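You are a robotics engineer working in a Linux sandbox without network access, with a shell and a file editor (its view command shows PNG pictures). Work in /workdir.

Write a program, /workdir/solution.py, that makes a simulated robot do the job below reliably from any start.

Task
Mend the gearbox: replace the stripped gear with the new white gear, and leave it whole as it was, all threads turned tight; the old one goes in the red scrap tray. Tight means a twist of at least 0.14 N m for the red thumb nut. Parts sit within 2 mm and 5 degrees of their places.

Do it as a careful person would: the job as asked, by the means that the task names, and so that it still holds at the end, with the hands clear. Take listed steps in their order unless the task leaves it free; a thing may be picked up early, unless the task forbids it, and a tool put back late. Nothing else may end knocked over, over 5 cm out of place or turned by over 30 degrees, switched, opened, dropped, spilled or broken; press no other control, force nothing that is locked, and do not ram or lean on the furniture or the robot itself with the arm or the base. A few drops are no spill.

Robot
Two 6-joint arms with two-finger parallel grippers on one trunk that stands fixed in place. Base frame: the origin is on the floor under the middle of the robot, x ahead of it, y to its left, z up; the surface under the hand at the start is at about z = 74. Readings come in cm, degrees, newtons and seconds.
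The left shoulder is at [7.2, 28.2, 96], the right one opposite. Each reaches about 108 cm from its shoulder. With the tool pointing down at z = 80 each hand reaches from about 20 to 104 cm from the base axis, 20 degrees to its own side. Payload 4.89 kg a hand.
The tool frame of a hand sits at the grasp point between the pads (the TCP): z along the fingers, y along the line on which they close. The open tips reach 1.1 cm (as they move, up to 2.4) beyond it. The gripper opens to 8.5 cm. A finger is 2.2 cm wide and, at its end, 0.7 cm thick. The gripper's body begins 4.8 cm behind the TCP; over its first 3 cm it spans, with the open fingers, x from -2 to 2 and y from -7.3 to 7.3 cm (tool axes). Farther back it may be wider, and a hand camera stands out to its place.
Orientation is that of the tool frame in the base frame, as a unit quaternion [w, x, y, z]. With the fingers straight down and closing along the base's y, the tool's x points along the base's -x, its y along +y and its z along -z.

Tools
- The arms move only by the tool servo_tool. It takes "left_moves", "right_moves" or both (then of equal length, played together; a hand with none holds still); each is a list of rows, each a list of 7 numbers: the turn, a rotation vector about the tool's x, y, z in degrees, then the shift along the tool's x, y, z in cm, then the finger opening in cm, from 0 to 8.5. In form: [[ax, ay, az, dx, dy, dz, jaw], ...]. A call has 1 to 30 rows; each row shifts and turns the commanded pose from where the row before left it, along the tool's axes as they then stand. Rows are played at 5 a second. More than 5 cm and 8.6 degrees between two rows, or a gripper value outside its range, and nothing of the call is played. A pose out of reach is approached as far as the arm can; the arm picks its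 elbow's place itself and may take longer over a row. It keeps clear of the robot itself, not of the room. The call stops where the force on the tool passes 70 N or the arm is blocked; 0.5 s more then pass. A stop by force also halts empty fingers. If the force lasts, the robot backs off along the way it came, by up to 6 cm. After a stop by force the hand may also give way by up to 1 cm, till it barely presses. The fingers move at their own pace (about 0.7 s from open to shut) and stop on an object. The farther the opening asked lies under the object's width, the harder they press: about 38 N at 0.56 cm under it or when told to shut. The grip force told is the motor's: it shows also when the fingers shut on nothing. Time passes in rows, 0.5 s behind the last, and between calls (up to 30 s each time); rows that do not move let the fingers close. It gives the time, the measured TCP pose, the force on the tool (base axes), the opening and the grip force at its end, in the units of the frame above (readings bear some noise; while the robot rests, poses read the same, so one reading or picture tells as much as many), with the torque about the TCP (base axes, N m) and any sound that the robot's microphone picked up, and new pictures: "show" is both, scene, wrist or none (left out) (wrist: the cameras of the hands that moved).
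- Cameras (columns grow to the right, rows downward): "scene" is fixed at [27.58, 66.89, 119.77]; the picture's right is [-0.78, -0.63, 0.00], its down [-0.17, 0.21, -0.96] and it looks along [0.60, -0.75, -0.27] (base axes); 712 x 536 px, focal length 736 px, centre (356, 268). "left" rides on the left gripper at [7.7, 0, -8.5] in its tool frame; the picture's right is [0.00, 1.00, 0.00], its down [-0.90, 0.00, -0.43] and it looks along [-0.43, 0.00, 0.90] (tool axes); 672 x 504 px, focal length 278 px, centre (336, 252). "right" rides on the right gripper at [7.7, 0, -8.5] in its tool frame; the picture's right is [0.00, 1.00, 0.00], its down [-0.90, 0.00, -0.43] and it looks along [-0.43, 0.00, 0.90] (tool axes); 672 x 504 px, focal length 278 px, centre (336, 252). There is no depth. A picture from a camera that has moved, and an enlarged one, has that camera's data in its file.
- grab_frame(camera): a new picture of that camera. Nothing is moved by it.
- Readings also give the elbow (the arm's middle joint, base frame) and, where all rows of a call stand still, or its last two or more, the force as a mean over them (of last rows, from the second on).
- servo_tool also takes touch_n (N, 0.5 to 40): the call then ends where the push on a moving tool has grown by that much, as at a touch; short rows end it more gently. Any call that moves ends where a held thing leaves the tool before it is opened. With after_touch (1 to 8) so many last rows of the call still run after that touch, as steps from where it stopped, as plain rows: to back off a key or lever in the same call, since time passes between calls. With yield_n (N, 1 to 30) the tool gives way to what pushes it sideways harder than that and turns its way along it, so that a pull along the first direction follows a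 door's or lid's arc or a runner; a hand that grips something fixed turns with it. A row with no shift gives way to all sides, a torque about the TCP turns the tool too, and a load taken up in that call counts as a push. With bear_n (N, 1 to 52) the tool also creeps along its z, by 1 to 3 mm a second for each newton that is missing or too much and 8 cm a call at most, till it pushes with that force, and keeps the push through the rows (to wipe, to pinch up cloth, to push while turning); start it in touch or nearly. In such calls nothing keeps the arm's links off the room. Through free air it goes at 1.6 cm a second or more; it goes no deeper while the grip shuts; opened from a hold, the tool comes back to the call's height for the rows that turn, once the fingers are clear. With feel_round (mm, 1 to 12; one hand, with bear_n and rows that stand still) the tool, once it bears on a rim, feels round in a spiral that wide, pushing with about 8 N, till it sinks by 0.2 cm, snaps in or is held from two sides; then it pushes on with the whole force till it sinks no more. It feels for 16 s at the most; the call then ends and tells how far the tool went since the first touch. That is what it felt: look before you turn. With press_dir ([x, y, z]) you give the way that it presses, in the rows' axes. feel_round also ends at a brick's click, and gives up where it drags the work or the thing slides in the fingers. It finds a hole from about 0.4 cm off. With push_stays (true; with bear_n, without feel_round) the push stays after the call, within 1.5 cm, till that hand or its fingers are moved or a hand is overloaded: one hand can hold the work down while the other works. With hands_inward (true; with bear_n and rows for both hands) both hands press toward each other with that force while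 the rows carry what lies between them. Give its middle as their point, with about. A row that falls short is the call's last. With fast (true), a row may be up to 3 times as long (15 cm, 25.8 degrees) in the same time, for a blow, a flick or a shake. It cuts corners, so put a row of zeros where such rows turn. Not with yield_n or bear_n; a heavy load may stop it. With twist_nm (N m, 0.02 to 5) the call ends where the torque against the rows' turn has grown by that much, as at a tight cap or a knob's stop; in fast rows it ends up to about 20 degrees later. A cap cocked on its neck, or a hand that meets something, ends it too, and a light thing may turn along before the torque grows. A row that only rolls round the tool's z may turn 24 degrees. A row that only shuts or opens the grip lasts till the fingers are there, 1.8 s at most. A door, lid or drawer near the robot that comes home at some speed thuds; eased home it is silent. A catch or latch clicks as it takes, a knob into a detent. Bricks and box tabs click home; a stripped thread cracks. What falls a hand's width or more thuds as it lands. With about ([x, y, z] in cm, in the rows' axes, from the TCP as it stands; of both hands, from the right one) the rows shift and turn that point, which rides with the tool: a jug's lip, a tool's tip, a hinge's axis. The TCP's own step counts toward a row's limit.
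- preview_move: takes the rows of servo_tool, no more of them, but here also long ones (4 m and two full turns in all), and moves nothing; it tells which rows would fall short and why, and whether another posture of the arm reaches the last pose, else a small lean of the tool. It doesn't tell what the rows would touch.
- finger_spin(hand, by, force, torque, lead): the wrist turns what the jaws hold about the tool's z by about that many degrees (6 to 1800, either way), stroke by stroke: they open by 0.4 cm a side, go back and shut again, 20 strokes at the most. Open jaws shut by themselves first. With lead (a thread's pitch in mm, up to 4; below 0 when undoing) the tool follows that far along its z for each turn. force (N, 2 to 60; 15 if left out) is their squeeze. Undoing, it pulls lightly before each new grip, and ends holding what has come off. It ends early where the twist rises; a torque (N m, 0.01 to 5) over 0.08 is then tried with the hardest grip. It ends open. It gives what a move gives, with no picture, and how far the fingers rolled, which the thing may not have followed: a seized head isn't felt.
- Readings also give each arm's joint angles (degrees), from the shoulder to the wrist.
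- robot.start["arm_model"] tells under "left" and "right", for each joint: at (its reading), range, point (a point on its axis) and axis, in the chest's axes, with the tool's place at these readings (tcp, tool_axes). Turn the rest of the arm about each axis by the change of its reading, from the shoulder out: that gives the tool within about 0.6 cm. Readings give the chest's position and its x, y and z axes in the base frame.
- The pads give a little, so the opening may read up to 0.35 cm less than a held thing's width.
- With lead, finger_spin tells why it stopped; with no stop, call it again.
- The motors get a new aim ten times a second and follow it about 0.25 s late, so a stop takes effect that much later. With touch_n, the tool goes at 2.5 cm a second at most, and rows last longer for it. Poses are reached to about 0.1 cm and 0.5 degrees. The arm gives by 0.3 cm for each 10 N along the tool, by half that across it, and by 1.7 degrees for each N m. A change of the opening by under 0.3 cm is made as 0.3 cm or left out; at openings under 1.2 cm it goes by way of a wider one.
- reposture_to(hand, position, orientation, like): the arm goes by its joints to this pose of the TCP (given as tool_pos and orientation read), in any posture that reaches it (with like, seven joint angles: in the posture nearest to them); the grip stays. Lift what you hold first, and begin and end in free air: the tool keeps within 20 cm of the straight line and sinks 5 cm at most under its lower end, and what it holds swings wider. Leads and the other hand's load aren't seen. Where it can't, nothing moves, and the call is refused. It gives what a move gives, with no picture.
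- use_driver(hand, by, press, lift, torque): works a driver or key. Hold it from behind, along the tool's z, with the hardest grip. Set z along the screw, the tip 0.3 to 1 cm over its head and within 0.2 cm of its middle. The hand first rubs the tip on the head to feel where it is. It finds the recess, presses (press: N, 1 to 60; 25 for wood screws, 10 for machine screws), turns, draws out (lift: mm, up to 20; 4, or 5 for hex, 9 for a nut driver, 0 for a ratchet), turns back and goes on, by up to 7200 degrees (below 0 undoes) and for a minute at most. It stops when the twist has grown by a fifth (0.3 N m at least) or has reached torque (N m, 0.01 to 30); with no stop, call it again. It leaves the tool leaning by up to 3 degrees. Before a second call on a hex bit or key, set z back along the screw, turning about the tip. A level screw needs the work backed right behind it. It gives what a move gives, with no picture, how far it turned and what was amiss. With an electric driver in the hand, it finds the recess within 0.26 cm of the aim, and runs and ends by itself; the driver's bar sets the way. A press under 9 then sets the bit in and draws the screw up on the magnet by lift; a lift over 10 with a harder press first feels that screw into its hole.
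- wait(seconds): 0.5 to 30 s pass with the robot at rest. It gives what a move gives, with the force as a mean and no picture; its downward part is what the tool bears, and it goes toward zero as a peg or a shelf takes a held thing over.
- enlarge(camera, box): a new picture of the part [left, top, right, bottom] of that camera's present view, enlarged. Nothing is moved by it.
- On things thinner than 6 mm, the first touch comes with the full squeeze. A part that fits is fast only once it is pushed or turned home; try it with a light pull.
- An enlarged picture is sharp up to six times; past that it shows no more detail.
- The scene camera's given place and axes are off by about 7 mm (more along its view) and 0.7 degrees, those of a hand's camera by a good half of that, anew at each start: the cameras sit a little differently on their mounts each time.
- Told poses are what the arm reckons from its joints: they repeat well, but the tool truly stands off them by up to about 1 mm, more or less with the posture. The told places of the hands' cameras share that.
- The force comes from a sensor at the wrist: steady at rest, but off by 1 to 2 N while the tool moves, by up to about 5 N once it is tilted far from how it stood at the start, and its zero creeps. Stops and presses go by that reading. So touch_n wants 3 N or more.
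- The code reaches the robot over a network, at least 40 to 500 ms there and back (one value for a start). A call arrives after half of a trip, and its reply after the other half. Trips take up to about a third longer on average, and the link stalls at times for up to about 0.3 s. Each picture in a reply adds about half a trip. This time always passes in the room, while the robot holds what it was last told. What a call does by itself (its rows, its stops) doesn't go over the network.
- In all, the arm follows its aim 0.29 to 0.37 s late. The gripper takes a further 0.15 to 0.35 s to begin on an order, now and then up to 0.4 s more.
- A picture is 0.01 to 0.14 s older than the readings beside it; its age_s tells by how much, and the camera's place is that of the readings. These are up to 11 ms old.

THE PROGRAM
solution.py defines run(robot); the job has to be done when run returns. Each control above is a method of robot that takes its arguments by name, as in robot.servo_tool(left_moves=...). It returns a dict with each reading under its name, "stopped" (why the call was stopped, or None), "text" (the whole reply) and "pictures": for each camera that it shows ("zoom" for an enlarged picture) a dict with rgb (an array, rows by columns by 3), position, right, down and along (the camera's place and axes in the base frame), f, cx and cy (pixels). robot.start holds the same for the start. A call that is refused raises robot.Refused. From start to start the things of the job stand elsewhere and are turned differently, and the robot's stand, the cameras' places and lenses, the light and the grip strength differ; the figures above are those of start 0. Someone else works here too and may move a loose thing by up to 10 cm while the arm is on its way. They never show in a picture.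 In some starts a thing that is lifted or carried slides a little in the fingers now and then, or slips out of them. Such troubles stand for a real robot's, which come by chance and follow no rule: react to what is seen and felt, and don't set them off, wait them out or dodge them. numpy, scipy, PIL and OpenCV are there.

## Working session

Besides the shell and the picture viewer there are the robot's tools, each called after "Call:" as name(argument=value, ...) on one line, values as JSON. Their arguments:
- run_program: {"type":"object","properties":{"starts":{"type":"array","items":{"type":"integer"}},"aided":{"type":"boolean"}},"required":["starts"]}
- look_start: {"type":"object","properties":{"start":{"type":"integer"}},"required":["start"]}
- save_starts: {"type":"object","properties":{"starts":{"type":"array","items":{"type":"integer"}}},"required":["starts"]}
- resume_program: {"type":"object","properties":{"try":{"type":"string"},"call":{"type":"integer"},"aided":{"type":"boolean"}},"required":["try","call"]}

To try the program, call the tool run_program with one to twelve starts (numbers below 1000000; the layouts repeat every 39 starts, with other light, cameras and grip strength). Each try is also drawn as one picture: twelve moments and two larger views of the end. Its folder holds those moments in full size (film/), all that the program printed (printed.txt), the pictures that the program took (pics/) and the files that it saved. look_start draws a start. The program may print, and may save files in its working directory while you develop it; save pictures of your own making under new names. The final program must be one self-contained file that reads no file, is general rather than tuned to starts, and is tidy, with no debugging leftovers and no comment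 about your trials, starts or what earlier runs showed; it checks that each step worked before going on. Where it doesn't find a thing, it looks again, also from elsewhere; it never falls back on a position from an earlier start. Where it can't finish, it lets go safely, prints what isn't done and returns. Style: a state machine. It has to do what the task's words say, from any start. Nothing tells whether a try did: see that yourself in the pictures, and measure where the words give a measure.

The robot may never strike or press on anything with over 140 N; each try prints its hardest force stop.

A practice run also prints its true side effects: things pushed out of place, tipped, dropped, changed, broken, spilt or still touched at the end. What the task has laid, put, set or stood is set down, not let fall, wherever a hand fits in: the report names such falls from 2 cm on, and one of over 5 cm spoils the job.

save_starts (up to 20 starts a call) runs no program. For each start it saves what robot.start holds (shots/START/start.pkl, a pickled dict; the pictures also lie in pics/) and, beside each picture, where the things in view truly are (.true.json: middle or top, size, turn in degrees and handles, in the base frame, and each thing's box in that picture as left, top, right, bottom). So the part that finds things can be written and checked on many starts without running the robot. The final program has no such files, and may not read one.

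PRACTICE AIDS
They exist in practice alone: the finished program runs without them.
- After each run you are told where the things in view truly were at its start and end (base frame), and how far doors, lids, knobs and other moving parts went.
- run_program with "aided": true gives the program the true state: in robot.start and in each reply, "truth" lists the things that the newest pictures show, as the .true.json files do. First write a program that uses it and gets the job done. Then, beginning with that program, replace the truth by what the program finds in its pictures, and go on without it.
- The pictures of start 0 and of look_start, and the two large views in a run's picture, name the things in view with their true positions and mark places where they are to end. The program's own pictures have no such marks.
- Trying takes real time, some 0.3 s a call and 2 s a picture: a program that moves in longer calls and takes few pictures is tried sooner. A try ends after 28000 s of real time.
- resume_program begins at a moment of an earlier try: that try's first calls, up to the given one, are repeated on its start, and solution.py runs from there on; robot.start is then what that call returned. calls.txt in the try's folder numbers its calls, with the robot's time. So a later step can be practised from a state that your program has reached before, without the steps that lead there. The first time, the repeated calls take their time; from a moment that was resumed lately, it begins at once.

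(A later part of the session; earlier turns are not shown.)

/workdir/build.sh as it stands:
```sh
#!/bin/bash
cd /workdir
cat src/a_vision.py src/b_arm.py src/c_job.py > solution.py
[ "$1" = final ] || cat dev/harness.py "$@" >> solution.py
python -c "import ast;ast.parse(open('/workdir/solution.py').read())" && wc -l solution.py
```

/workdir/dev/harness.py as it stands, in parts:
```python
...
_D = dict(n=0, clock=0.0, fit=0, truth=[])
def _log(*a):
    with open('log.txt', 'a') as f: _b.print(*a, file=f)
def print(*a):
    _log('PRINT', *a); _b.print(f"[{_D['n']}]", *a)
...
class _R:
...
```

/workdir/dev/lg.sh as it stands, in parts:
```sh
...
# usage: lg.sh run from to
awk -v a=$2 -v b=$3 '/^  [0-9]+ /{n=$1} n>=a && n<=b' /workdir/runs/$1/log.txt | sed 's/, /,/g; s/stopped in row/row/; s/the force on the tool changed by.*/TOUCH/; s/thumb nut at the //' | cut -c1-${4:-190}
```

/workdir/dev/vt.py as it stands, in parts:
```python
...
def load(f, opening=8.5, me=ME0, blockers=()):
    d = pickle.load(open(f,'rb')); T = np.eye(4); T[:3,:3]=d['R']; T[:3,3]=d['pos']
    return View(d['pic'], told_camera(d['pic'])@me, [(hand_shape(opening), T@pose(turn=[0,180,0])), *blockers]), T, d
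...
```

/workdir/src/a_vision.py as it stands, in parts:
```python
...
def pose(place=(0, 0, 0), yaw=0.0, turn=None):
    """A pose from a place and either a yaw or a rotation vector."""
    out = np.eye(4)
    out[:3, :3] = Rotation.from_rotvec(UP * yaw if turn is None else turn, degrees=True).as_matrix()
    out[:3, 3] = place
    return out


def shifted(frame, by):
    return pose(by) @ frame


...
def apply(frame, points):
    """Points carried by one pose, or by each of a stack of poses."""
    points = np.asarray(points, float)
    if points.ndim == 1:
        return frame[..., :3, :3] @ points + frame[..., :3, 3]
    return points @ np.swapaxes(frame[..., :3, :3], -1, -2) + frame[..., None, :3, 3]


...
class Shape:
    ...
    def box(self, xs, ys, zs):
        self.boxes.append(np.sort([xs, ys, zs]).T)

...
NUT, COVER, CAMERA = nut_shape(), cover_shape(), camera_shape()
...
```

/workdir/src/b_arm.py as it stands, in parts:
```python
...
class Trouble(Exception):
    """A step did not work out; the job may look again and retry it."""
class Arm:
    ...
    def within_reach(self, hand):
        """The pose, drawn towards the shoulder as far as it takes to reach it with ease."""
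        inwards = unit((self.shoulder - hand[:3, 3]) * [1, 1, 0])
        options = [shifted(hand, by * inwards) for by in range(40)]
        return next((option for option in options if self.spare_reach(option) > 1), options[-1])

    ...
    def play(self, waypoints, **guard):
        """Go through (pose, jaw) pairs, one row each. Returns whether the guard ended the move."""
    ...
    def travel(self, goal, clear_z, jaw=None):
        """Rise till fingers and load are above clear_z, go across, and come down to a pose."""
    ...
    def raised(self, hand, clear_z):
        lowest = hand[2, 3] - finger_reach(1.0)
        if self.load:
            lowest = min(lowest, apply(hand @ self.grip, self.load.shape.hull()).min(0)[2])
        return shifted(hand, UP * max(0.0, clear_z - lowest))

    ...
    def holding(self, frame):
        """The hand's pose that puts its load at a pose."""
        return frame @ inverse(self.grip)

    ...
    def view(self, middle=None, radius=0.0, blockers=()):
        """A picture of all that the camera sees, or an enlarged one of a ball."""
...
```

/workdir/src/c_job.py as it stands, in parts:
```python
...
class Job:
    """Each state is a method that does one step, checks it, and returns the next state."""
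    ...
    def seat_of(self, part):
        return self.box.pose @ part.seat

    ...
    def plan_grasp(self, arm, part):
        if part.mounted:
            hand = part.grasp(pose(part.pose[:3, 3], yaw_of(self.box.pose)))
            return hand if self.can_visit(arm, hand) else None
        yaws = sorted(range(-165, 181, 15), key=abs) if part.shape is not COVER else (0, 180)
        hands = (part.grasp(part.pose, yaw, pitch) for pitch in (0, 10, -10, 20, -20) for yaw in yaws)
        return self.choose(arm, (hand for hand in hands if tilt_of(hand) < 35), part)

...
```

```bash
cd /workdir && python - <<'E'
import pickle
d=pickle.load(open('runs/011_start7/f063.pkl','rb'))
for t in d['truth']: print({k:v for k,v in t.items() if k!='box'})
E
ls runs/011_start0/film runs/011_start0/pics | head -40 | tr '\n' ' '; df -h /workdir | tail -1; du -sh runs
```

```text
{'name': 'gearbox cover', 'centre': [61.5, 3.8, 74.8], 'size': [18.6, 4.8, 1.6], 'yaw': -90.0, 'tilt': 0, 'foot_top_z': [74.0, 75.6]}
{'name': 'white gear', 'centre': [75.3, -14.5, 75.7], 'size': [5.0, 5.0, 1.7], 'yaw': 24.0, 'tilt': 20, 'foot_top_z': [73.7, 77.6]}
{'name': 'green gear', 'centre': [67.6, -10.1, 74.8], 'size': [5.0, 5.0, 1.7], 'yaw': -90.0, 'tilt': 0, 'foot_top_z': [74.0, 75.7]}
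{'name': 'yellow output gear', 'centre': [71.5, 2.8, 75.8], 'size': [5.0, 5.0, 3.6], 'yaw': -81.0, 'tilt': 0, 'foot_top_z': [74.0, 77.6]}
{'name': 'red thumb nut', 'centre': [71.5, 11.8, 74.7], 'size': [2.1, 2.1, 1.4], 'yaw': 176.0, 'tilt': 0, 'foot_top_z': [74.0, 75.4]}
{'name': 'red thumb nut', 'centre': [71.6, -4.1, 74.7], 'size': [2.1, 2.1, 1.4], 'yaw': -34.0, 'tilt': 0, 'foot_top_z': [74.0, 75.4]}
{'name': 'stripped gear', 'centre': [92.1, -14.2, 76.7], 'size': [5.0, 5.0, 1.7], 'yaw': -89.0, 'tilt': 163, 'foot_top_z': [75.1, 78.3]}
{'name': 'red scrap tray', 'top': [92.5, -17.4, 75.6], 'size': [10.2, 8.2], 'yaw': -90.0}
{'name': 'gearbox bed', 'centre': [85.5, 3.9, 80.2], 'size': [18.6, 5.8, 10.0], 'yaw': -90.0, 'tilt': 0, 'foot_top_z': [75.2, 85.2]}
{'name': 'gearbox board', 'centre': [92.5, 4.0, 75.1], 'size': [72.0, 32.0, 2.2], 'yaw': -90.0, 'tilt': 0, 'foot_top_z': [74.0, 76.2]}
{'name': 'red scrap tray', 'centre': [92.5, -17.4, 76.3], 'size': [11.0, 9.0, 2.2], 'yaw': -90.0, 'tilt': 0, 'foot_top_z': [75.2, 77.4]}
runs/011_start0/film: 00_0s.png 01_39s.png 02_66s.png 03_118s.png 04_175s.png 05_256s.png 06_320s.png 07_445s.png 08_616s.png 09_808s.png 10_898s.png 11_1008s.png  runs/011_start0/pics: 000_left.json 000_left.png 000_right.json 000_right.png 000_scene.json 000_scene.png 003_right.json 003_right.png 004_zoom.json 004_zoom.png 007_zoom.json 007_zoom.png 009_zoom.json 009_zoom.png 012_zoom.json 012_zoom.png 014_zoom.json 014_zoom.png 017_zoom.json 017_zoom.png 020_zoom.json 020_zoom.png 022_zoom.json 022_zoom.png 023_zoom.json /dev/vda        252G  2.6G   79G   4% /
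1.1G	runs
```

```bash
cd /workdir && grep -n -i 'finger_spin' runs/0{04,09,10}*/solution.py | cut -c1-260; echo; cut -c1-260 runs/009_start0/printed.txt | tail -42
```

```text
runs/004_start0/solution.py:47:        s.last = s.r.finger_spin(hand=s.side, **kw); s.say('spin'); return s.last
runs/009_start0/solution.py:51:        s.last = s.r.finger_spin(hand=s.side, **kw); s.say('spin'); return s.last
runs/010_start9/solution.py:51:        s.last = s.r.finger_spin(hand=s.side, **kw); s.say('spin'); return s.last
```

```bash
cd /workdir && cut -c1-220 runs/010_start9/printed.txt | tail -30
```

```text
(no output)
```

```bash
cd /workdir && ls runs/009_start0 runs/010_start9 | tr '\n' ' ' | cut -c1-900; echo; tail -n +80 runs/010_start9/solution.py | tail -45 | cut -c1-220; grep -h -i 'spin\|roll' runs/009_start0/*.txt runs/010_start9/*.txt | cut -c1-330 | head -20
```

```text
runs/009_start0: calls.txt cover_above.pkl cover_above.png cover_held3.pkl cover_held3.png cover_on0.pkl cover_on0.png cover_set0.pkl cover_set0.png cover_set90.pkl cover_set90.png film film.png green_above.pkl green_above.png green_held3.pkl green_held3.png green_on0.pkl green_on0.png green_on1.pkl green_on1.png green_on2.pkl green_on2.png green_on3.pkl green_on3.png green_set0.pkl green_set0.png green_set90.pkl green_set90.png log.txt nutA_above.pkl nutA_above.png nutA_held3.pkl nutA_held3.png nutA_on0.pkl nutA_on0.png nutA_on1.pkl nutA_on1.png nutA_on2.pkl nutA_on2.png nutA_on3.pkl nutA_on3.png nutA_s0.pkl nutA_s0.png nutA_s1.pkl nutA_s1.png nutA_s5.pkl nutA_s5.png nutA_t0.pkl nutA_t0.png nutA_v.pkl nutA_v.png nutB_above.pkl nutB_above.png nutB_held3.pkl nutB_held3.png nutB_on0.pkl nutB_on0.png nutB_on1.pkl nutB_on1.png nutB_s0.pkl nutB_s0.png nutB_s1.pkl nutB_s1.png nutB_s5.pkl nutB_

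def probe(L, step, n, P):
    out = []
    for k in range(n):
        L.last = r = L.r.servo_tool(left_moves=roll(step, 1.2, 1) + still(1.2))
        e = Rot.from_matrix(L.R @ DOWN.T).as_euler('xyz', degrees=True)
        out.append((round(float(e[2]), 1), r['left_wrist_torque'][2]))
        ex = {a: b for a, b in r.items() if not a.startswith(('left', 'right', 'chest')) and a not in ('text', 'pictures', 'truth', 'clock') and b}
        if ex: out.append(ex)
    print('probe', step, out)
    tr(zoom(L, 'z', P, 2), 'nut', 'bed')
def run(robot):
    L, R = Arm(robot, 'left'), Arm(robot, 'right')
    g = [t for t in robot.start['truth'] if t['name'] == 'gearbox cover'][0]['centre']
    X, Y = g[0], g[1]
    P = [X, Y + 8.1, 85]
    exact(L, [X, Y + 8.1, 90], down(-60), jaw=3.2)
    exact(L, [X, Y + 8.1, 86.6], down(-60), step=1.5)
    L.jaw = 1.2
    L.play(still(1.2))
    probe(L, -0.7, 6, P)
    L.play(roll(-150, 1.2) + still(3.0, 1) + roll(90, 3.0)); L.jaw = 3.0
    r = L.spin(by=720, force=20, torque=0.2, lead=0.8)
    tr(zoom(L, 'z', P, 2), 'nut', 'bed')
    L.jaw = 1.2
    L.play(still(1.2))
    probe(L, -0.7, 6, P)
    L.play(roll(-60, 1.2))
    for per, tw in [(3, 0.1), (1, 0.2)]:
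        L.play(roll(90, 1.2, 3), twist_nm=tw) if per == 3 else L.play(roll(30, 1.2, 1), twist_nm=tw)
        tr(zoom(L, 'z', P, 2), 'nut', 'bed')
    probe(L, 1.5, 16, P)
    probe(L, 5, 8, P)
    L.grip(3.0); L.go(L.pos + [0, 0, 5], step=1)
328 650.7 s finger_spin
spin l 650.7 [80.5, 11.98, 87.81] [0.2, -0.1, 112.2] F [0.07, -0.04, 0.66] T [-0.03, 0.05, -0.02] o 0.0 30.2 the jaws are shut, and hold nothing {'fingers rolled': 0.0, 'strokes': 0}
12 43.9 s finger_spin
spin l 43.9 [75.5, 11.99, 86.47] [0.1, -0.1, 4.8] F [0.01, 0.18, -0.12] T [-0.03, 0.03, -0.01] o 2.92 0.0 the twist at the wrist rose to the torque asked for {'fingers rolled': 172.0, 'strokes': 4}
```

```bash
cd /workdir && cut -c1-420 runs/010_start9/log.txt | tail -34
```

```text
 l 2.7 [75.45, 11.99, 90.01] [-0.2, 0.0, -59.7] F [0.3, -0.18, -0.23] T [-0.03, 0.01, 0.02] o 3.24 0.0  
 l 4.5 [75.54, 12.02, 86.6] [0.4, 0.1, -60.3] F [0.09, -0.01, -0.01] T [-0.02, 0.0, 0.01] o 3.24 0.1  
 l 6.7 [75.5, 11.99, 86.6] [0.4, 0.1, -60.4] F [-0.64, -0.21, 0.21] T [0.14, -0.06, -0.05] o 2.0 43.9  
probe -0.7 [(-59.7, -0.02), (-59.0, -0.06), (-58.3, -0.06), (-57.5, -0.03), (-57.0, -0.03), (-55.9, -0.02)]
   truth [('red th', [75.5, 12.0, 84.6], -84.0, 0), ('red th', [75.5, -4.2, 84.6], -90.0, 0), ('gearbo', [75.5, 3.9, 80.2], -90.0, 0)]
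 l 19.0 [75.52, 11.98, 86.63] [-0.1, -0.2, 3.8] F [-0.1, 0.0, -0.2] T [0.02, -0.01, 0.0] o 3.04 0.1  
spin l 43.9 [75.5, 11.99, 86.47] [0.1, -0.1, 4.8] F [0.01, 0.18, -0.12] T [-0.03, 0.03, -0.01] o 2.92 0.0 the twist at the wrist rose to the torque asked for {'fingers rolled': 172.0, 'strokes': 4}
   truth [('red th', [75.5, 12.0, 84.6], -108.0, 0), ('red th', [75.5, -4.2, 84.6], -90.0, 0), ('gearbo', [75.5, 3.9, 80.2], -90.0, 0)]
 l 46.8 [75.5, 11.99, 86.47] [0.1, -0.1, 4.8] F [0.12, 0.24, 0.09] T [0.11, 0.08, -0.03] o 1.92 43.6  
probe -0.7 [(5.3, -0.1), (6.2, -0.11), (6.7, -0.06), (7.6, -0.05), (8.0, -0.09), (8.9, -0.06)]
   truth [('red th', [75.5, 12.0, 84.6], -104.0, 0), ('red th', [75.5, -4.2, 84.6], -90.0, 0), ('gearbo', [75.5, 3.9, 80.2], -90.0, 0)]
 l 56.9 [75.5, 11.99, 86.46] [-0.1, -0.1, 69.0] F [0.4, -0.4, -0.2] T [-0.06, 0.06, 0.01] o 1.92 43.3  
 l 61.7 [75.5, 12.0, 86.45] [-0.0, -0.2, 21.7] F [0.1, 1.1, -0.3] T [0.05, 0.04, -0.11] o 1.92 43.4 stopped in row 17 (left hand): the torque grew by the amount asked; the commanded pose is now the measured one 
   truth [('red th', [75.5, 12.0, 84.6], -91.0, 0), ('red th', [75.5, -4.2, 84.6], -90.0, 0), ('gearbo', [75.5, 3.9, 80.2], -90.0, 0)]
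 l 68.6 [75.53, 12.0, 86.44] [0.1, -0.1, 9.1] F [0.1, -0.6, -0.1] T [0.13, 0.02, -0.05] o 1.92 43.8 stopped in row 14 (left hand): the torque grew by the amount asked; the commanded pose is now the measured one 
   truth [('red th', [75.5, 12.0, 84.6], -103.0, 0), ('red th', [75.5, -4.2, 84.6], -90.0, 0), ('gearbo', [75.5, 3.9, 80.2], -90.0, 0)]
probe 1.5 [(7.7, 0.07), (6.3, 0.07), (4.9, 0.13), (3.3, 0.04), (1.9, 0.15), (0.5, 0.08), (-0.9, 0.14), (-2.4, 0.2), (-3.9, 0.18), (-5.5, 0.22), (-6.9, 0.17), (-8.7, 0.08), (-10.0, 0.21), (-11.5, 0.19), (-12.7, 0.23), (-14.4, 0.19)]
   truth [('red th', [75.5, 12.0, 84.6], -124.0, 0), ('red th', [75.5, -4.2, 84.6], -90.0, 0), ('gearbo', [75.5, 3.9, 80.2], -90.0, 0)]
probe 5 [(-19.5, 0.25), (-24.3, 0.33), (-29.0, 0.25), (-34.1, 0.34), (-39.4, 0.38), (-44.4, 0.33), (-49.2, 0.29), (-54.4, 0.29)]
   truth [('red th', [75.5, 12.0, 84.6], -147.0, 0), ('red th', [75.5, -4.2, 84.6], -90.0, 0), ('gearbo', [75.5, 3.9, 80.2], -90.0, 0)]
 l 116.1 [75.55, 11.97, 86.44] [0.2, 0.2, -55.0] F [0.19, 0.24, -0.76] T [-0.06, 0.04, -0.03] o 3.04 0.1  
 l 117.9 [75.5, 11.99, 91.44] [0.2, 0.2, -55.0] F [0.2, 0.1, -0.6] T [-0.04, 0.06, -0.02] o 3.04 0.1  
```

```bash
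cd /workdir && cat > dev/drops.py <<'E'

# ======== practice only: let parts go in the air and picture how they land
import os as _os
_NAMES = {'thum': 'red thumb nut', 'cove': 'gearbox cover', 'yell': 'yellow output gear', 'gree': 'green gear', 'stri': 'stripped gear', 'whit': 'white gear'}
class Drop(Job):
    rng = np.random.default_rng(int.from_bytes(_os.urandom(4), 'big')); k = 0; count = 0
    def keep(s, v, tag, **x):
        _pk.dump(dict(png=cv2.imencode('.png', v.rgb)[1], told=v.told, camera=v.camera, f=v.focal, c=v.centre + 0.5, hand=s.arm.hand, opening=s.arm.opening, truth=_D['truth'], part=s.parts.index(s.part),
                      poses=[t.pose for t in (s.box, s.tray, *s.parts)], mounted=[p.mounted for p in s.parts], **x), open(f'd{s.k:02d}_{tag}.pkl', 'wb'))
    def true(s):
        T = [t for t in _D['truth'] if t['name'] == _NAMES[s.part.name[:4]] and 'centre' in t]
        if s.part in s.nuts:
            o = [n for n in s.nuts if n is not s.part][0]; T = [t for t in T if np.linalg.norm(apply(o.pose, NUT.middle) - t['centre']) > 1.0]
        return T[0] if T else None
    def survey_table(s):
        n1, n2, cover, yellow, green, stripped, white = s.parts
        s.agenda = [(p, 'table') for p in (n1, n2, cover, yellow, green, stripped, white, cover)]
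        return Job.survey_table(s)
    def carry(s):
        part, arm, r = s.part, s.arm, s.rng
        if part.shape is COVER and len(s.agenda) > 1: return Job.carry(s)
        s.k += 1; s.count += 1
        out = r.choice([0, r.uniform(0, 5), r.uniform(0, 5), r.uniform(5, 16)])
        hand = arm.raised(arm.holding(shifted(s.seat_of(part), out * s.front)), s.clear_z)
        v = r.choice([0, 0, 1, -1]) * 3.0 * s.front * (out > 0)
        hand = arm.within_reach(arm.raised(hand @ pose(turn=(*r.normal(size=2) * (2 if part.shape is COVER else 7), 0)), s.clear_z))
        s.travel(shifted(hand, -3 * v))
        arm.load = None
        try: arm.play([(shifted(hand, (i - 2) * v), 8.5) for i in range(5)])
        except Trouble as e: _log(e)
        arm.jaw = 8.5; t = None
        for tag, yaw, h in (('a', 0, 17), ('b', 110 * np.sign(arm.shoulder[1]), 17), ('c', 0, 32)):
            if tag == 'c' and t: break
            at = hand[:3, 3] if t is None else t['centre']
            s.travel(arm.within_reach(pose((at[0], np.clip(at[1], -32, 32), s.table_z + h), yaw) @ pose((3, 0, 0))))
            s.keep(arm.view(), tag + 'w', at=hand); t = s.true() or t
            if s.true(): s.keep(arm.view(np.array(t['centre']) + r.normal(size=3) * 0.4, part.shape.radius + 2), tag + 'z', at=hand)
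        _log('DROP', s.k, part.name[:9], f'out {out:.1f} v {v @ s.front:.0f}', t and ((np.array(t['centre']) - s.box.pose[:3, 3]).round(1).tolist(), t['tilt'], 'away', round(np.linalg.norm((t['centre'] - hand[:3, 3])[:2]), 1)))
        part.pose = pose((40, 0, 10)) if t is None else pose(np.array(t['centre']) - part.shape.middle, t['yaw'] + 180)
        if t and t['tilt'] < 4 and s.count < 3 and t['centre'][2] < 78 and abs(t['centre'][1]) < 25 and any(s.plan_grasp(a, part) is not None for a in s.arms): return s.approach
        s.count = 0
        return s.next_part
    def find(s, thing):
        if s.ready: raise Trouble('lost')
        Job.find(s, thing)
    def recover(s, state, trouble):
        _log('TROUBLE', trouble); s.count = 0
        if not s.ready or not s.agenda or 'blocked' in str(trouble): return None
        return s.carry if s.arm.load and s.rng.random() < 0.7 else s.next_part
    def finish(s): return None
def run(robot):
    t0 = _time.time()
    try: Drop(_R(robot)).run()
    except Exception: _log(_tb.format_exc()); _b.print(_tb.format_exc()[-400:])
    _b.print('calls', _D['n'], 'sim', _D['clock'], 'real', round(_time.time() - t0))
E
./build.sh dev/drops.py
```

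```text
1404 solution.py
```

Call:
run_program(starts=[1,2,3,4,10,12,14,15,16,22], aided=true)

```text
start 1: the program ran to its end; ended at 411 s after 199 calls; force stops 0; side effects: gb stripped was dropped, not set down; picture: runs/012_start1/film.png
truly, at the start (base frame, cm): gearbox cover middle [80.5, 3.9, 84.2], turned -90.0 degrees; white gear middle [78.1, -22.3, 76.0], turned 55.0 degrees; green gear middle [80.5, 3.0, 82.2], turned -90.0 degrees; yellow output gear middle [80.5, -0.3, 84.1], turned -90.0 degrees; red thumb nut middle [80.5, 12.0, 84.6], turned -90.0 degrees; red thumb nut middle [80.5, -4.2, 84.6], turned -90.0 degrees; stripped gear middle [80.5, 6.4, 81.3], turned -90.0 degrees; red scrap tray top [87.5, -17.5, 75.6], turned -90.0 degrees; gearbox bed middle [80.5, 3.9, 80.2], turned -90.0 degrees; red scrap tray middle [87.5, -17.5, 76.3], turned -90.0 degrees
truly, at the end (base frame, cm): gearbox cover middle [54.7, 12.4, 74.8], turned -93.0 degrees; white gear middle [74.5, 4.1, 77.2], turned -21.0 degrees; green gear middle [86.7, -0.7, 76.6], turned -14.0 degrees; yellow output gear middle [70.2, -3.2, 76.6], turned -104.0 degrees; red thumb nut middle [85.5, 11.1, 76.3], turned -110.0 degrees; red thumb nut middle [81.5, -11.9, 76.2], turned 55.0 degrees; stripped gear middle [74.1, 6.5, 76.4], turned -177.0 degrees; red scrap tray top [87.5, -17.5, 75.6], turned -90.0 degrees; gearbox bed middle [80.5, 3.9, 80.2], turned -90.0 degrees; gearbox board middle [87.5, 4.0, 75.1], turned -90.0 degrees; red scrap tray middle [87.5, -17.5, 76.3], turned -90.0 degrees; red shop rag middle [79.7, -46.4, 75.9], its own corners [[77.0, -46.1, 74.1], [72.8, -42.6, 77.1], [73.8, -48.9, 77.4], [89.9, -54.3, 74.1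]], 26% lying open
calls 199 sim 410.6 real 727

start 2: the program ran to its end; ended at 502 s after 223 calls; force stops 0; side effects: gb second on the floor; picture: runs/012_start2/film.png
truly, at the start (base frame, cm): gearbox cover middle [70.5, 3.9, 84.2], turned -90.0 degrees; white gear middle [66.0, -20.4, 76.0], turned -90.0 degrees; green gear middle [70.5, 3.0, 82.2], turned -90.0 degrees; yellow output gear middle [70.5, -0.3, 84.1], turned -90.0 degrees; red thumb nut middle [70.5, 12.0, 84.6], turned -90.0 degrees; red thumb nut middle [70.5, -4.2, 84.6], turned -90.0 degrees; stripped gear middle [70.5, 6.4, 81.3], turned -90.0 degrees; red scrap tray top [77.5, -17.5, 75.6], turned -90.0 degrees; red scrap tray middle [77.5, -17.5, 76.3], turned -90.0 degrees; gearbox bed middle [70.5, 3.9, 80.2], turned -90.0 degrees; red shop rag middle [69.7, -46.4, 75.9], its own corners [[67.0, -46.1, 74.1], [62.8, -42.6, 77.1], [63.8, -48.9, 77.4], [79.9, -54.3, 74.1]], 26% lying open
truly, at the end (base frame, cm): gearbox cover middle [65.6, 3.1, 76.7], turned -94.0 degrees; white gear middle [66.0, -20.4, 76.0], turned -90.0 degrees; yellow output gear middle [52.3, -0.5, 75.8], turned -61.0 degrees; red thumb nut middle [57.1, 14.1, 74.7], turned -118.0 degrees; red thumb nut middle [55.8, -2.5, 74.9], turned -14.0 degrees; stripped gear middle [70.5, 6.3, 81.3], turned -91.0 degrees; red scrap tray top [77.5, -17.5, 75.6], turned -90.0 degrees; gearbox bed middle [70.5, 3.9, 80.2], turned -90.0 degrees; gearbox board middle [77.5, 4.0, 75.1], turned -90.0 degrees; red scrap tray middle [77.5, -17.5, 76.3], turned -90.0 degrees; red shop rag middle [69.7, -46.4, 75.9], its own corners [[67.0, -46.1, 74.1], [62.8, -42.6, 77.1], [63.8, -48.9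, 77.4], [79.9, -54.3, 74.1]], 26% lying open; leaflet middle [105.5, 8.1, 87.3], turned -89.0 degrees
calls 222 sim 500.6 real 839

start 3: the program ran to its end; ended at 466 s after 236 calls; force stops 0; side effects: gb stripped was dropped, not set down; picture: runs/012_start3/film.png
truly, at the start (base frame, cm): gearbox cover middle [80.5, -1.1, 84.2], turned -90.0 degrees; white gear middle [76.1, -27.2, 76.0], turned 12.0 degrees; green gear middle [80.5, -1.9, 82.2], turned -90.0 degrees; yellow output gear middle [80.5, -5.3, 84.1], turned -90.0 degrees; red thumb nut middle [80.5, 7.0, 84.6], turned -90.0 degrees; red thumb nut middle [80.5, -9.2, 84.6], turned -90.0 degrees; stripped gear middle [80.5, 1.4, 81.3], turned -90.0 degrees; red scrap tray top [87.5, -22.5, 75.6], turned -90.0 degrees; gearbox bed middle [80.5, -1.1, 80.2], turned -90.0 degrees
truly, at the end (base frame, cm): gearbox cover middle [80.9, -0.8, 85.6], turned -87.0 degrees; white gear middle [86.3, 5.3, 76.6], turned -69.0 degrees; green gear middle [80.7, -4.0, 82.7], turned 102.0 degrees; yellow output gear middle [87.0, -6.1, 76.9], turned -90.0 degrees; red thumb nut middle [89.8, 0.7, 76.2], turned -53.0 degrees; red thumb nut middle [72.7, -15.6, 75.9], turned 36.0 degrees; stripped gear middle [79.1, 10.8, 76.6], turned -126.0 degrees; gearbox bed middle [80.5, -1.0, 80.2], turned -90.0 degrees; gearbox board middle [87.5, -1.0, 75.1], turned -90.0 degrees; red scrap tray middle [87.5, -22.5, 76.3], turned -90.0 degrees; leaflet middle [115.8, 1.1, 87.3], turned -91.0 degrees
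calls 236 sim 465.3 real 853

start 4: the program ran to its end; ended at 364 s after 142 calls; force stops 0; side effects: none; picture: runs/012_start4/film.png
truly, at the start (base frame, cm): gearbox cover middle [75.5, -1.1, 84.2], turned -90.0 degrees; white gear middle [69.5, -21.3, 76.0], turned -135.0 degrees; green gear middle [75.5, -2.0, 82.2], turned -90.0 degrees; yellow output gear middle [75.5, -5.3, 84.1], turned -90.0 degrees; red thumb nut middle [75.5, 7.0, 84.6], turned -90.0 degrees; red thumb nut middle [75.5, -9.2, 84.6], turned -90.0 degrees; stripped gear middle [75.5, 1.4, 81.3], turned -90.0 degrees; red scrap tray top [82.5, -22.5, 75.6], turned -90.0 degrees; red scrap tray middle [82.5, -22.5, 76.3], turned -90.0 degrees; red shop rag middle [74.8, -51.4, 75.9], its own corners [[72.1, -51.0, 74.1], [67.9, -47.6, 77.1], [68.8, -53.9, 77.4], [84.9, -59.3, 74.1]], 26% lying open; gearbox bed middle [75.5, -1.1, 80.2], turned -90.0 degrees; blue shop rag middle [94.4, -49.9, 75.6], its own corners [[102.2, -55.0, 75.3], [98.7, -45.2, 74.1], [85.6, -47.8, 74.2], [93.2, -61.1, 74.4]], 34% lying open; gearbox board middle [82.5, -1.0, 75.1], turned -90.0 degrees
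truly, at the end (base frame, cm): gearbox cover middle [69.4, -21.3, 77.7], turned 81.0 degrees; green gear middle [75.5, -1.9, 82.2], turned -90.0 degrees; yellow output gear middle [75.5, -5.3, 84.1], turned -90.0 degrees; red thumb nut middle [73.1, 21.7, 76.2], turned -84.0 degrees; stripped gear middle [75.5, 1.4, 81.3], turned -90.0 degrees; gearbox bed middle [75.5, -1.0, 80.2], turned -90.0 degrees; gearbox board middle [82.5, -1.0, 75.1], turned -90.0 degrees; red scrap tray middle [82.5, -22.5, 76.3], turned -90.0 degrees; leaflet middle [110.5, 2.1, 87.3], turned -90.0 degrees
calls 142 sim 361.9 real 675

start 10: the program ran to its end; ended at 505 s after 256 calls; force stops 0; side effects: gb stripped was dropped, not set down; picture: runs/012_start10/film.png
truly, at the start (base frame, cm): gearbox cover middle [80.5, 3.9, 84.2], turned -90.0 degrees; white gear middle [71.8, -15.9, 76.0], turned -99.0 degrees; green gear middle [80.5, 3.0, 82.2], turned -90.0 degrees; yellow output gear middle [80.5, -0.3, 84.1], turned -90.0 degrees; red thumb nut middle [80.5, 12.0, 84.6], turned -90.0 degrees; red thumb nut middle [80.5, -4.2, 84.6], turned -90.0 degrees; stripped gear middle [80.5, 6.4, 81.3], turned -90.0 degrees; red scrap tray top [87.5, -17.5, 75.6], turned -90.0 degrees; red shop rag middle [79.7, -46.4, 75.9], its own corners [[77.0, -46.1, 74.1], [72.8, -42.6, 77.1], [73.8, -48.9, 77.4], [89.9, -54.3, 74.1]], 26% lying open; red scrap tray middle [87.5, -17.5, 76.3], turned -90.0 degrees; gearbox bed middle [80.5, 3.9, 80.2], turned -90.0 degrees
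truly, at the end (base frame, cm): gearbox cover middle [73.3, 3.6, 77.1], turned -89.0 degrees; white gear middle [66.8, 6.1, 74.8], turned 84.0 degrees; green gear middle [75.4, 3.7, 76.4], turned -97.0 degrees; yellow output gear middle [86.1, -2.8, 76.9], turned -124.0 degrees; red thumb nut middle [50.6, 13.6, 74.9], turned 66.0 degrees; red thumb nut middle [67.3, -4.0, 75.0], turned 119.0 degrees; stripped gear middle [64.0, -5.1, 74.8], turned 92.0 degrees; red scrap tray top [87.5, -17.5, 75.6], turned -90.0 degrees; gearbox bed middle [80.5, 3.9, 80.2], turned -90.0 degrees; gearbox board middle [87.5, 4.0, 75.1], turned -90.0 degrees; red scrap tray middle [87.5, -17.5, 76.3], turned -90.0 degrees; leaflet middle [115.5, 10.0, 87.3], turned -90.0 degrees; red shop rag middle [79.7, -46.4, 75.9], its own corners [[77.0, -46.1, 74.1], [72.8, -42.6, 77.1], [73.8, -48.9, 77.4], [89.9, -54.3, 74.1]], 26% lying open
calls 256 sim 504.2 real 922

start 12: the program ran to its end; ended at 413 s after 204 calls; force stops 0; side effects: gb stripped was dropped, not set down; picture: runs/012_start12/film.png
truly, at the start (base frame, cm): gearbox cover middle [75.5, -1.1, 84.2], turned -90.0 degrees; white gear middle [72.4, -23.7, 76.0], turned -177.0 degrees; green gear middle [75.5, -2.0, 82.2], turned -90.0 degrees; yellow output gear middle [75.5, -5.3, 84.1], turned -90.0 degrees; red thumb nut middle [75.5, 7.0, 84.6], turned -90.0 degrees; red thumb nut middle [75.5, -9.2, 84.6], turned -90.0 degrees; stripped gear middle [75.5, 1.4, 81.3], turned -90.0 degrees; red scrap tray top [82.5, -22.5, 75.6], turned -90.0 degrees; gearbox bed middle [75.5, -1.1, 80.2], turned -90.0 degrees; gearbox board middle [82.5, -1.0, 75.1], turned -90.0 degrees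; red shop rag middle [74.8, -51.4, 75.9], its own corners [[72.1, -51.0, 74.1], [67.9, -47.6, 77.1], [68.8, -53.9, 77.4], [84.9, -59.3, 74.1]], 26% lying open; red scrap tray middle [82.5, -22.5, 76.3], turned -90.0 degrees
truly, at the end (base frame, cm): gearbox cover middle [68.2, -2.0, 77.0], turned -111.0 degrees; white gear middle [68.4, 0.8, 76.6], turned -123.0 degrees; green gear middle [81.9, -14.0, 76.0], turned -46.0 degrees; yellow output gear middle [63.2, -2.8, 75.5], turned -168.0 degrees; red thumb nut middle [56.4, 10.5, 74.7], turned -100.0 degrees; red thumb nut middle [67.9, -9.0, 75.9], turned -67.0 degrees; stripped gear middle [65.0, 2.3, 75.9], turned -94.0 degrees; red scrap tray top [82.5, -22.5, 75.6], turned -90.0 degrees; gearbox bed middle [75.5, -1.1, 80.2], turned -90.0 degrees; gearbox board middle [82.5, -1.0, 75.1], turned -90.0 degrees; red scrap tray middle [82.5, -22.5, 76.3], turned -90.0 degrees; leaflet middle [111.0, 2.8, 87.3], turned -89.0 degrees
calls 204 sim 412.9 real 759

start 14: the program ran to its end; ended at 536 s after 208 calls; force stops 0; side effects: gb stripped was dropped, not set down; picture: runs/012_start14/film.png
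truly, at the start (base frame, cm): gearbox cover middle [80.5, 3.9, 84.2], turned -90.0 degrees; white gear middle [78.3, -18.2, 76.0], turned -60.0 degrees; green gear middle [80.5, 3.0, 82.2], turned -90.0 degrees; yellow output gear middle [80.5, -0.3, 84.1], turned -90.0 degrees; red thumb nut middle [80.5, 12.0, 84.6], turned -90.0 degrees; red thumb nut middle [80.5, -4.2, 84.6], turned -90.0 degrees; stripped gear middle [80.5, 6.4, 81.3], turned -90.0 degrees; red scrap tray top [87.5, -17.5, 75.6], turned -90.0 degrees; gearbox bed middle [80.5, 3.9, 80.2], turned -90.0 degrees
truly, at the end (base frame, cm): gearbox cover middle [70.0, 3.9, 76.2], turned -112.0 degrees; white gear middle [89.0, 1.8, 76.4], turned 147.0 degrees; green gear middle [74.3, 3.1, 76.6], turned -82.0 degrees; yellow output gear middle [89.9, -1.1, 76.7], turned -85.0 degrees; red thumb nut middle [63.9, 9.0, 74.7], turned -96.0 degrees; red thumb nut middle [87.9, -1.3, 76.2], turned -94.0 degrees; stripped gear middle [68.0, 7.6, 74.8], turned -111.0 degrees; red scrap tray top [87.5, -17.5, 75.6], turned -90.0 degrees; gearbox bed middle [80.5, 3.9, 80.2], turned -90.0 degrees; gearbox board middle [87.5, 4.0, 75.1], turned -90.0 degrees; red scrap tray middle [87.5, -17.5, 76.3], turned -90.0 degrees; red shop rag middle [79.7, -46.4, 75.9], its own corners [[77.0, -46.1, 74.1], [72.8, -42.6, 77.1], [73.8, -48.9, 77.4], [89.9, -54.3, 74.1]], 26% lying open
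calls 208 sim 534.4 real 846

start 15: the program ran to its end; ended at 474 s after 239 calls; force stops 0; side effects: gb stripped was dropped, not set down; picture: runs/012_start15/film.png
truly, at the start (base frame, cm): gearbox cover middle [75.5, 3.9, 84.2], turned -90.0 degrees; white gear middle [68.5, -12.6, 76.0], turned 111.0 degrees; green gear middle [75.5, 3.0, 82.2], turned -90.0 degrees; yellow output gear middle [75.5, -0.3, 84.1], turned -90.0 degrees; red thumb nut middle [75.5, 12.0, 84.6], turned -90.0 degrees; red thumb nut middle [75.5, -4.2, 84.6], turned -90.0 degrees; stripped gear middle [75.5, 6.4, 81.3], turned -90.0 degrees; red scrap tray top [82.5, -17.5, 75.6], turned -90.0 degrees; gearbox bed middle [75.5, 3.9, 80.2], turned -90.0 degrees; red scrap tray middle [82.5, -17.5, 76.3], turned -90.0 degrees; gearbox board middle [82.5, 4.0, 75.1], turned -90.0 degrees; red shop rag middle [74.7, -46.4, 75.9], its own corners [[72.0, -46.1, 74.1], [67.8, -42.6, 77.1], [68.8, -48.9, 77.4], [84.9, -54.3, 74.1]], 26% lying open
truly, at the end (base frame, cm): gearbox cover middle [75.6, 3.8, 84.2], turned -90.0 degrees; white gear middle [70.1, 6.4, 79.1], turned 15.0 degrees; green gear middle [80.4, 2.9, 76.1], turned -91.0 degrees; yellow output gear middle [85.6, 0.6, 76.7], turned -163.0 degrees; red thumb nut middle [62.3, 10.0, 74.9], turned -62.0 degrees; red thumb nut middle [70.1, -3.2, 75.9], turned -136.0 degrees; stripped gear middle [68.9, 6.1, 76.0], turned -101.0 degrees; red scrap tray top [82.5, -17.5, 75.6], turned -90.0 degrees; gearbox bed middle [75.5, 3.9, 80.2], turned -90.0 degrees; gearbox board middle [82.5, 4.0, 75.1], turned -90.0 degrees; red scrap tray middle [82.5, -17.5, 76.3], turned -90.0 degrees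; leaflet middle [109.9, 13.0, 87.3], turned -90.0 degrees; red shop rag middle [74.7, -46.4, 75.9], its own corners [[72.0, -46.1, 74.1], [67.8, -42.6, 77.1], [68.8, -48.9, 77.4], [84.9, -54.3, 74.1]], 26% lying open
calls 239 sim 473.3 real 817

start 16: the program ran to its end; ended at 423 s after 212 calls; force stops 0; side effects: gb stripped was dropped, not set down; picture: runs/012_start16/film.png
truly, at the start (base frame, cm): gearbox cover middle [70.5, -1.1, 84.2], turned -90.0 degrees; white gear middle [67.7, -27.6, 76.0], turned 177.0 degrees; green gear middle [70.5, -2.0, 82.2], turned -90.0 degrees; yellow output gear middle [70.5, -5.3, 84.1], turned -90.0 degrees; red thumb nut middle [70.5, 7.0, 84.6], turned -90.0 degrees; red thumb nut middle [70.5, -9.2, 84.6], turned -90.0 degrees; stripped gear middle [70.5, 1.4, 81.3], turned -90.0 degrees; red scrap tray top [77.5, -22.5, 75.6], turned -90.0 degrees; red scrap tray middle [77.5, -22.5, 76.3], turned -90.0 degrees; gearbox bed middle [70.5, -1.1, 80.2], turned -90.0 degrees; red shop rag middle [69.7, -51.4, 75.9], its own corners [[67.0, -51.1, 74.1], [62.8, -47.6, 77.1], [63.8, -53.9, 77.4], [79.9, -59.3, 74.1]], 26% lying open; gearbox board middle [77.5, -1.0, 75.1], turned -90.0 degrees
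truly, at the end (base frame, cm): gearbox cover middle [63.4, -1.1, 76.4], turned -91.0 degrees; green gear middle [59.8, -2.4, 75.6], turned -78.0 degrees; yellow output gear middle [59.0, -9.2, 76.4], turned -134.0 degrees; red thumb nut middle [63.5, 3.4, 75.9], turned 46.0 degrees; red thumb nut middle [62.0, -12.8, 75.9], turned 53.0 degrees; stripped gear middle [80.7, 2.4, 76.0], turned 7.0 degrees; red scrap tray top [77.5, -22.5, 75.6], turned -90.0 degrees; gearbox bed middle [70.5, -1.1, 80.2], turned -90.0 degrees; gearbox board middle [77.5, -1.0, 75.1], turned -90.0 degrees; red scrap tray middle [77.5, -22.5, 76.3], turned -90.0 degrees
calls 212 sim 422.8 real 797

start 22: the program ran to its end; ended at 436 s after 212 calls; force stops 0; side effects: gb stripped was dropped, not set down; picture: runs/012_start22/film.png
truly, at the start (base frame, cm): gearbox cover middle [75.5, -1.1, 84.2], turned -90.0 degrees; white gear middle [62.7, -18.4, 74.8], turned -61.0 degrees; green gear middle [75.5, -2.0, 82.2], turned -90.0 degrees; yellow output gear middle [75.5, -5.3, 84.1], turned -90.0 degrees; red thumb nut middle [75.5, 7.0, 84.6], turned -90.0 degrees; red thumb nut middle [75.5, -9.2, 84.6], turned -90.0 degrees; stripped gear middle [75.5, 1.4, 81.3], turned -90.0 degrees; red scrap tray top [82.5, -22.5, 75.6], turned -90.0 degrees; red shop rag middle [74.8, -51.4, 75.9], its own corners [[72.1, -51.0, 74.1], [67.9, -47.6, 77.1], [68.8, -53.9, 77.4], [84.9, -59.3, 74.1]], 26% lying open; red scrap tray middle [82.5, -22.5, 76.3], turned -90.0 degrees; gearbox bed middle [75.5, -1.1, 80.2], turned -90.0 degrees
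truly, at the end (base frame, cm): gearbox cover middle [69.9, -0.8, 77.6], turned -89.0 degrees; white gear middle [59.0, -12.8, 74.8], turned -63.0 degrees; green gear middle [64.9, -5.9, 75.6], turned -93.0 degrees; yellow output gear middle [68.6, -8.5, 78.6], turned 116.0 degrees; red thumb nut middle [51.8, 24.0, 74.7], turned 101.0 degrees; red thumb nut middle [66.8, -9.3, 75.9], turned -113.0 degrees; stripped gear middle [68.8, 2.6, 76.1], turned -88.0 degrees; red scrap tray top [82.5, -22.5, 75.6], turned -90.0 degrees; gearbox bed middle [75.5, -1.1, 80.2], turned -90.0 degrees; gearbox board middle [82.5, -1.0, 75.1], turned -90.0 degrees; red scrap tray middle [82.5, -22.5, 76.3], turned -90.0 degrees; leaflet middle [110.7, 6.9, 87.3], turned -89.0 degrees
calls 212 sim 435.8 real 784
```

```bash
cd /workdir; for s in 1 2 3 4 10 12 14 15 16 22; do echo "== $s"; grep -h 'DROP\|TROUBLE' runs/012_start$s/log.txt | sed 's/DROP //; s/, /,/g; s/thumb nut/nut/; s/ ge\(ar\?\)\?//' | cut -c1-80 | paste -sd'|' ; done
```

```text
== 1
1 nut out 0.9 v 3 ([5.0,7.2,1.0],148,'away',np.float64(6.0))|2 nut out 0.0 v 0 ([1.1,-15.8,1.0],90,'away',np.float64(7.8))|3 yellow out 0.0 v 0 ([-10.3,-7.1,1.3],22,'away',np.float64(10.0))|4 green out 0.0 v 0 ([6.2,-4.6,1.4],12,'away',np.float64(7.2))|TROUBLE the left hand fell short of its goal|6 stripped  out 2.1 v 0 ([-5.9,3.4,0.8],178,'away',np.float64(3.9))|7 white out 4.5 v 0 ([-6.0,0.2,1.9],29,'away',np.float64(2.7))|TROUBLE the fingers did not close on the cover
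== 2
1 nut out 4.6 v 0 ([-13.4,10.2,-0.5],180,'away',np.float64(9.1))|2 nut out 11.6 v 3 ([-14.4,-5.6,-0.5],0,'away',np.float64(3.9))|3 nut out 1.9 v 0 ([-1.8,-7.9,9.4],0,'away',np.float64(0.3))|4 yellow out 5.2 v 3 ([9.8,-8.4,1.8],0,'away',np.float64(15.5))|5 yellow out 13.5 v 0 ([-12.4,-5.9,0.6],0,'away',np.float64(2.0))|6 yellow out 14.1 v -3 ([-19.9,-4.4,0.9],7,'away',np.float64(5.7))|TROUBLE a move was refused: row 1 steps farther than a row can; nothing moved|TROUBLE the left hand fell short of its goal|TROUBLE the left hand fell short of its goal|8 cover out 1.3 v 0 ([-4.9,-0.8,1.5],15,'away',np.float64(3.6))
== 3
1 nut out 2.4 v 3 ([9.3,1.8,1.0],90,'away',np.float64(13.4))|2 nut out 1.3 v 0 ([-7.8,-14.5,0.6],180,'away',np.float64(9.2))|3 yellow out 4.9 v 3 ([6.5,-5.0,1.6],141,'away',np.float64(11.4))|4 green out 0.0 v 0 ([-0.3,-0.9,9.2],26,'away',np.float64(0.3))|5 stripped  out 1.3 v -3 ([-8.2,2.4,0.7],0,'away',np.float64(6.9))|6 stripped  out 2.3 v 0 ([-22.6,6.1,0.6],14,'away',np.float64(20.6))|7 white out 0.0 v 0 ([5.8,6.4,1.3],13,'away',np.float64(7.1))|8 cover out 13.5 v 0 ([-13.5,-0.1,-0.5],0,'away',np.float64(0.1))|9 cover out 0.0 v 0 ([0.4,0.3,10.3],10,'away',np.float64(0.5))
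== 4
1 nut out 0.0 v 0 ([-2.4,22.8,1.1],90,'away',np.float64(14.9))|2 nut out 5.2 v 0 ([-7.8,-3.8,0.7],0,'away',np.float64(5.1))|TROUBLE the right hand fell short of its goal|TROUBLE the right hand fell short of its goal|TROUBLE the right hand fell short of its goal|TROUBLE the nut at the output end left the fingers|TROUBLE thebox was not recognised|TROUBLE thebox was not recognised|TROUBLE thebox was not recognised|TROUBLE lost|TROUBLE lost
== 10
1 nut out 1.8 v 0 ([-1.6,8.1,9.4],0,'away',np.float64(0.2))|2 nut out 4.9 v 0 ([-12.1,-6.4,-0.2],90,'away',np.float64(7.4))|3 yellow out 0.0 v 0 ([5.5,-6.9,1.8],117,'away',np.float64(6.1))|4 green out 1.1 v 0 ([-12.8,-3.9,-0.4],0,'away',np.float64(12.1))|5 green out 3.6 v -3 ([-8.5,-1.6,0.8],0,'away',np.float64(5.0))|TROUBLE the left hand fell short of its goal|7 green out 1.4 v 0 ([-7.5,-1.8,0.8],0,'away',np.float64(6.2))|8 green out 0.0 v 0 ([-4.8,-0.4,1.4],146,'away',np.float64(3.1))|9 stripped  out 0.0 v 0 ([-16.5,-8.9,-0.5],180,'away',np.float64(20.1))|10 white out 0.0 v 0 ([-13.7,2.3,-0.5],180,'away',np.float64(11.3))|11 cover out 4.2 v 0 ([-7.2,-0.2,1.8],30,'away',np.float64(3.0))
== 12
1 nut out 4.3 v -3 ([-19.1,11.5,-0.5],180,'away',np.float64(15.2))|2 nut out 1.5 v 0 ([-1.1,-8.2,9.4],0,'away',np.float64(0.4))|3 yellow out 2.0 v 0 ([-12.5,-5.8,0.2],125,'away',np.float64(10.6))|4 green out 5.4 v 3 ([6.4,-13.0,0.8],180,'away',np.float64(16.9))|5 stripped  out 1.9 v -3 ([-9.5,3.1,0.6],27,'away',np.float64(7.6))|6 white out 6.7 v 0 ([-6.5,2.3,1.6],22,'away',np.float64(0.3))|7 cover out 0.0 v 0 ([-7.3,-0.9,1.7],161,'away',np.float64(7.3))
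== 14
1 nut out 13.8 v 3 ([-16.6,5.1,-0.5],180,'away',np.float64(4.1))|2 nut out 6.2 v 3 ([7.4,-5.3,1.0],90,'away',np.float64(13.9))|3 yellow out 3.1 v 3 ([9.4,-4.9,1.5],125,'away',np.float64(12.5))|4 green out 5.6 v 0 ([-6.1,-0.7,1.4],12,'away',np.float64(0.6))|5 stripped  out 2.8 v -3 ([-9.9,3.1,0.5],22,'away',np.float64(7.1))|6 white out 0.0 v 0 ([8.5,-2.1,1.2],150,'away',np.float64(9.6))|7 cover out 12.4 v 3 ([-10.5,0.0,1.0],18,'away',np.float64(2.0))
== 15
1 nut out 5.5 v 0 ([-13.2,6.1,-0.3],50,'away',np.float64(7.9))|2 nut out 0.0 v 0 ([-1.1,-8.8,9.7],90,'away',np.float64(1.3))|3 yellow out 3.1 v 0 ([-16.0,-3.9,0.6],0,'away',np.float64(12.9))|4 yellow out 2.0 v 3 ([10.1,-3.2,1.5],125,'away',np.float64(12.1))|5 green out 1.0 v 3 ([4.9,-0.9,0.9],177,'away',np.float64(5.9))|6 stripped  out 1.6 v 3 ([9.7,5.0,0.7],0,'away',np.float64(11.6))|7 stripped  out 3.9 v 0 ([-6.6,2.3,0.7],180,'away',np.float64(2.8))|8 white out 6.4 v 3 ([-5.4,2.6,3.8],36,'away',np.float64(1.0))|9 cover out 0.0 v 0 ([0.1,-0.0,8.9],0,'away',np.float64(0.1))
== 16
1 nut out 1.9 v 0 ([-2.0,7.7,9.4],0,'away',np.float64(0.4))|2 nut out 1.4 v 0 ([-2.0,-8.1,9.4],0,'away',np.float64(0.6))|3 yellow out 0.0 v 0 ([-10.8,-8.2,1.3],18,'away',np.float64(11.5))|4 green out 0.9 v -3 ([-7.5,-0.6,0.8],0,'away',np.float64(6.6))|5 green out 4.4 v -3 ([-10.7,-1.4,0.4],17,'away',np.float64(6.3))|6 stripped  out 2.8 v 3 ([10.2,3.5,0.7],180,'away',np.float64(13.0))|TROUBLE the fingers did not close on the white|7 cover out 1.7 v 0 ([-7.1,-0.0,1.1],170,'away',np.float64(5.5))
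== 22
1 nut out 10.2 v -3 ([-15.0,8.3,-0.5],0,'away',np.float64(4.8))|2 nut out 12.5 v -3 ([-23.7,25.1,-0.5],180,'away',np.float64(20.3))|3 nut out 4.8 v 0 ([-7.7,-8.1,0.7],180,'away',np.float64(2.9))|4 yellow out 0.0 v 0 ([0.0,-4.3,8.9],0,'away',np.float64(0.0))|5 green out 0.0 v 0 ([-9.8,-4.8,0.6],23,'away',np.float64(10.6))|6 stripped  out 2.3 v 0 ([-5.1,3.0,1.3],149,'away',np.float64(2.8))|TROUBLE the fingers did not close on the white|7 cover out 4.1 v 0 ([-5.6,0.3,2.4],4,'away',np.float64(1.5))
```

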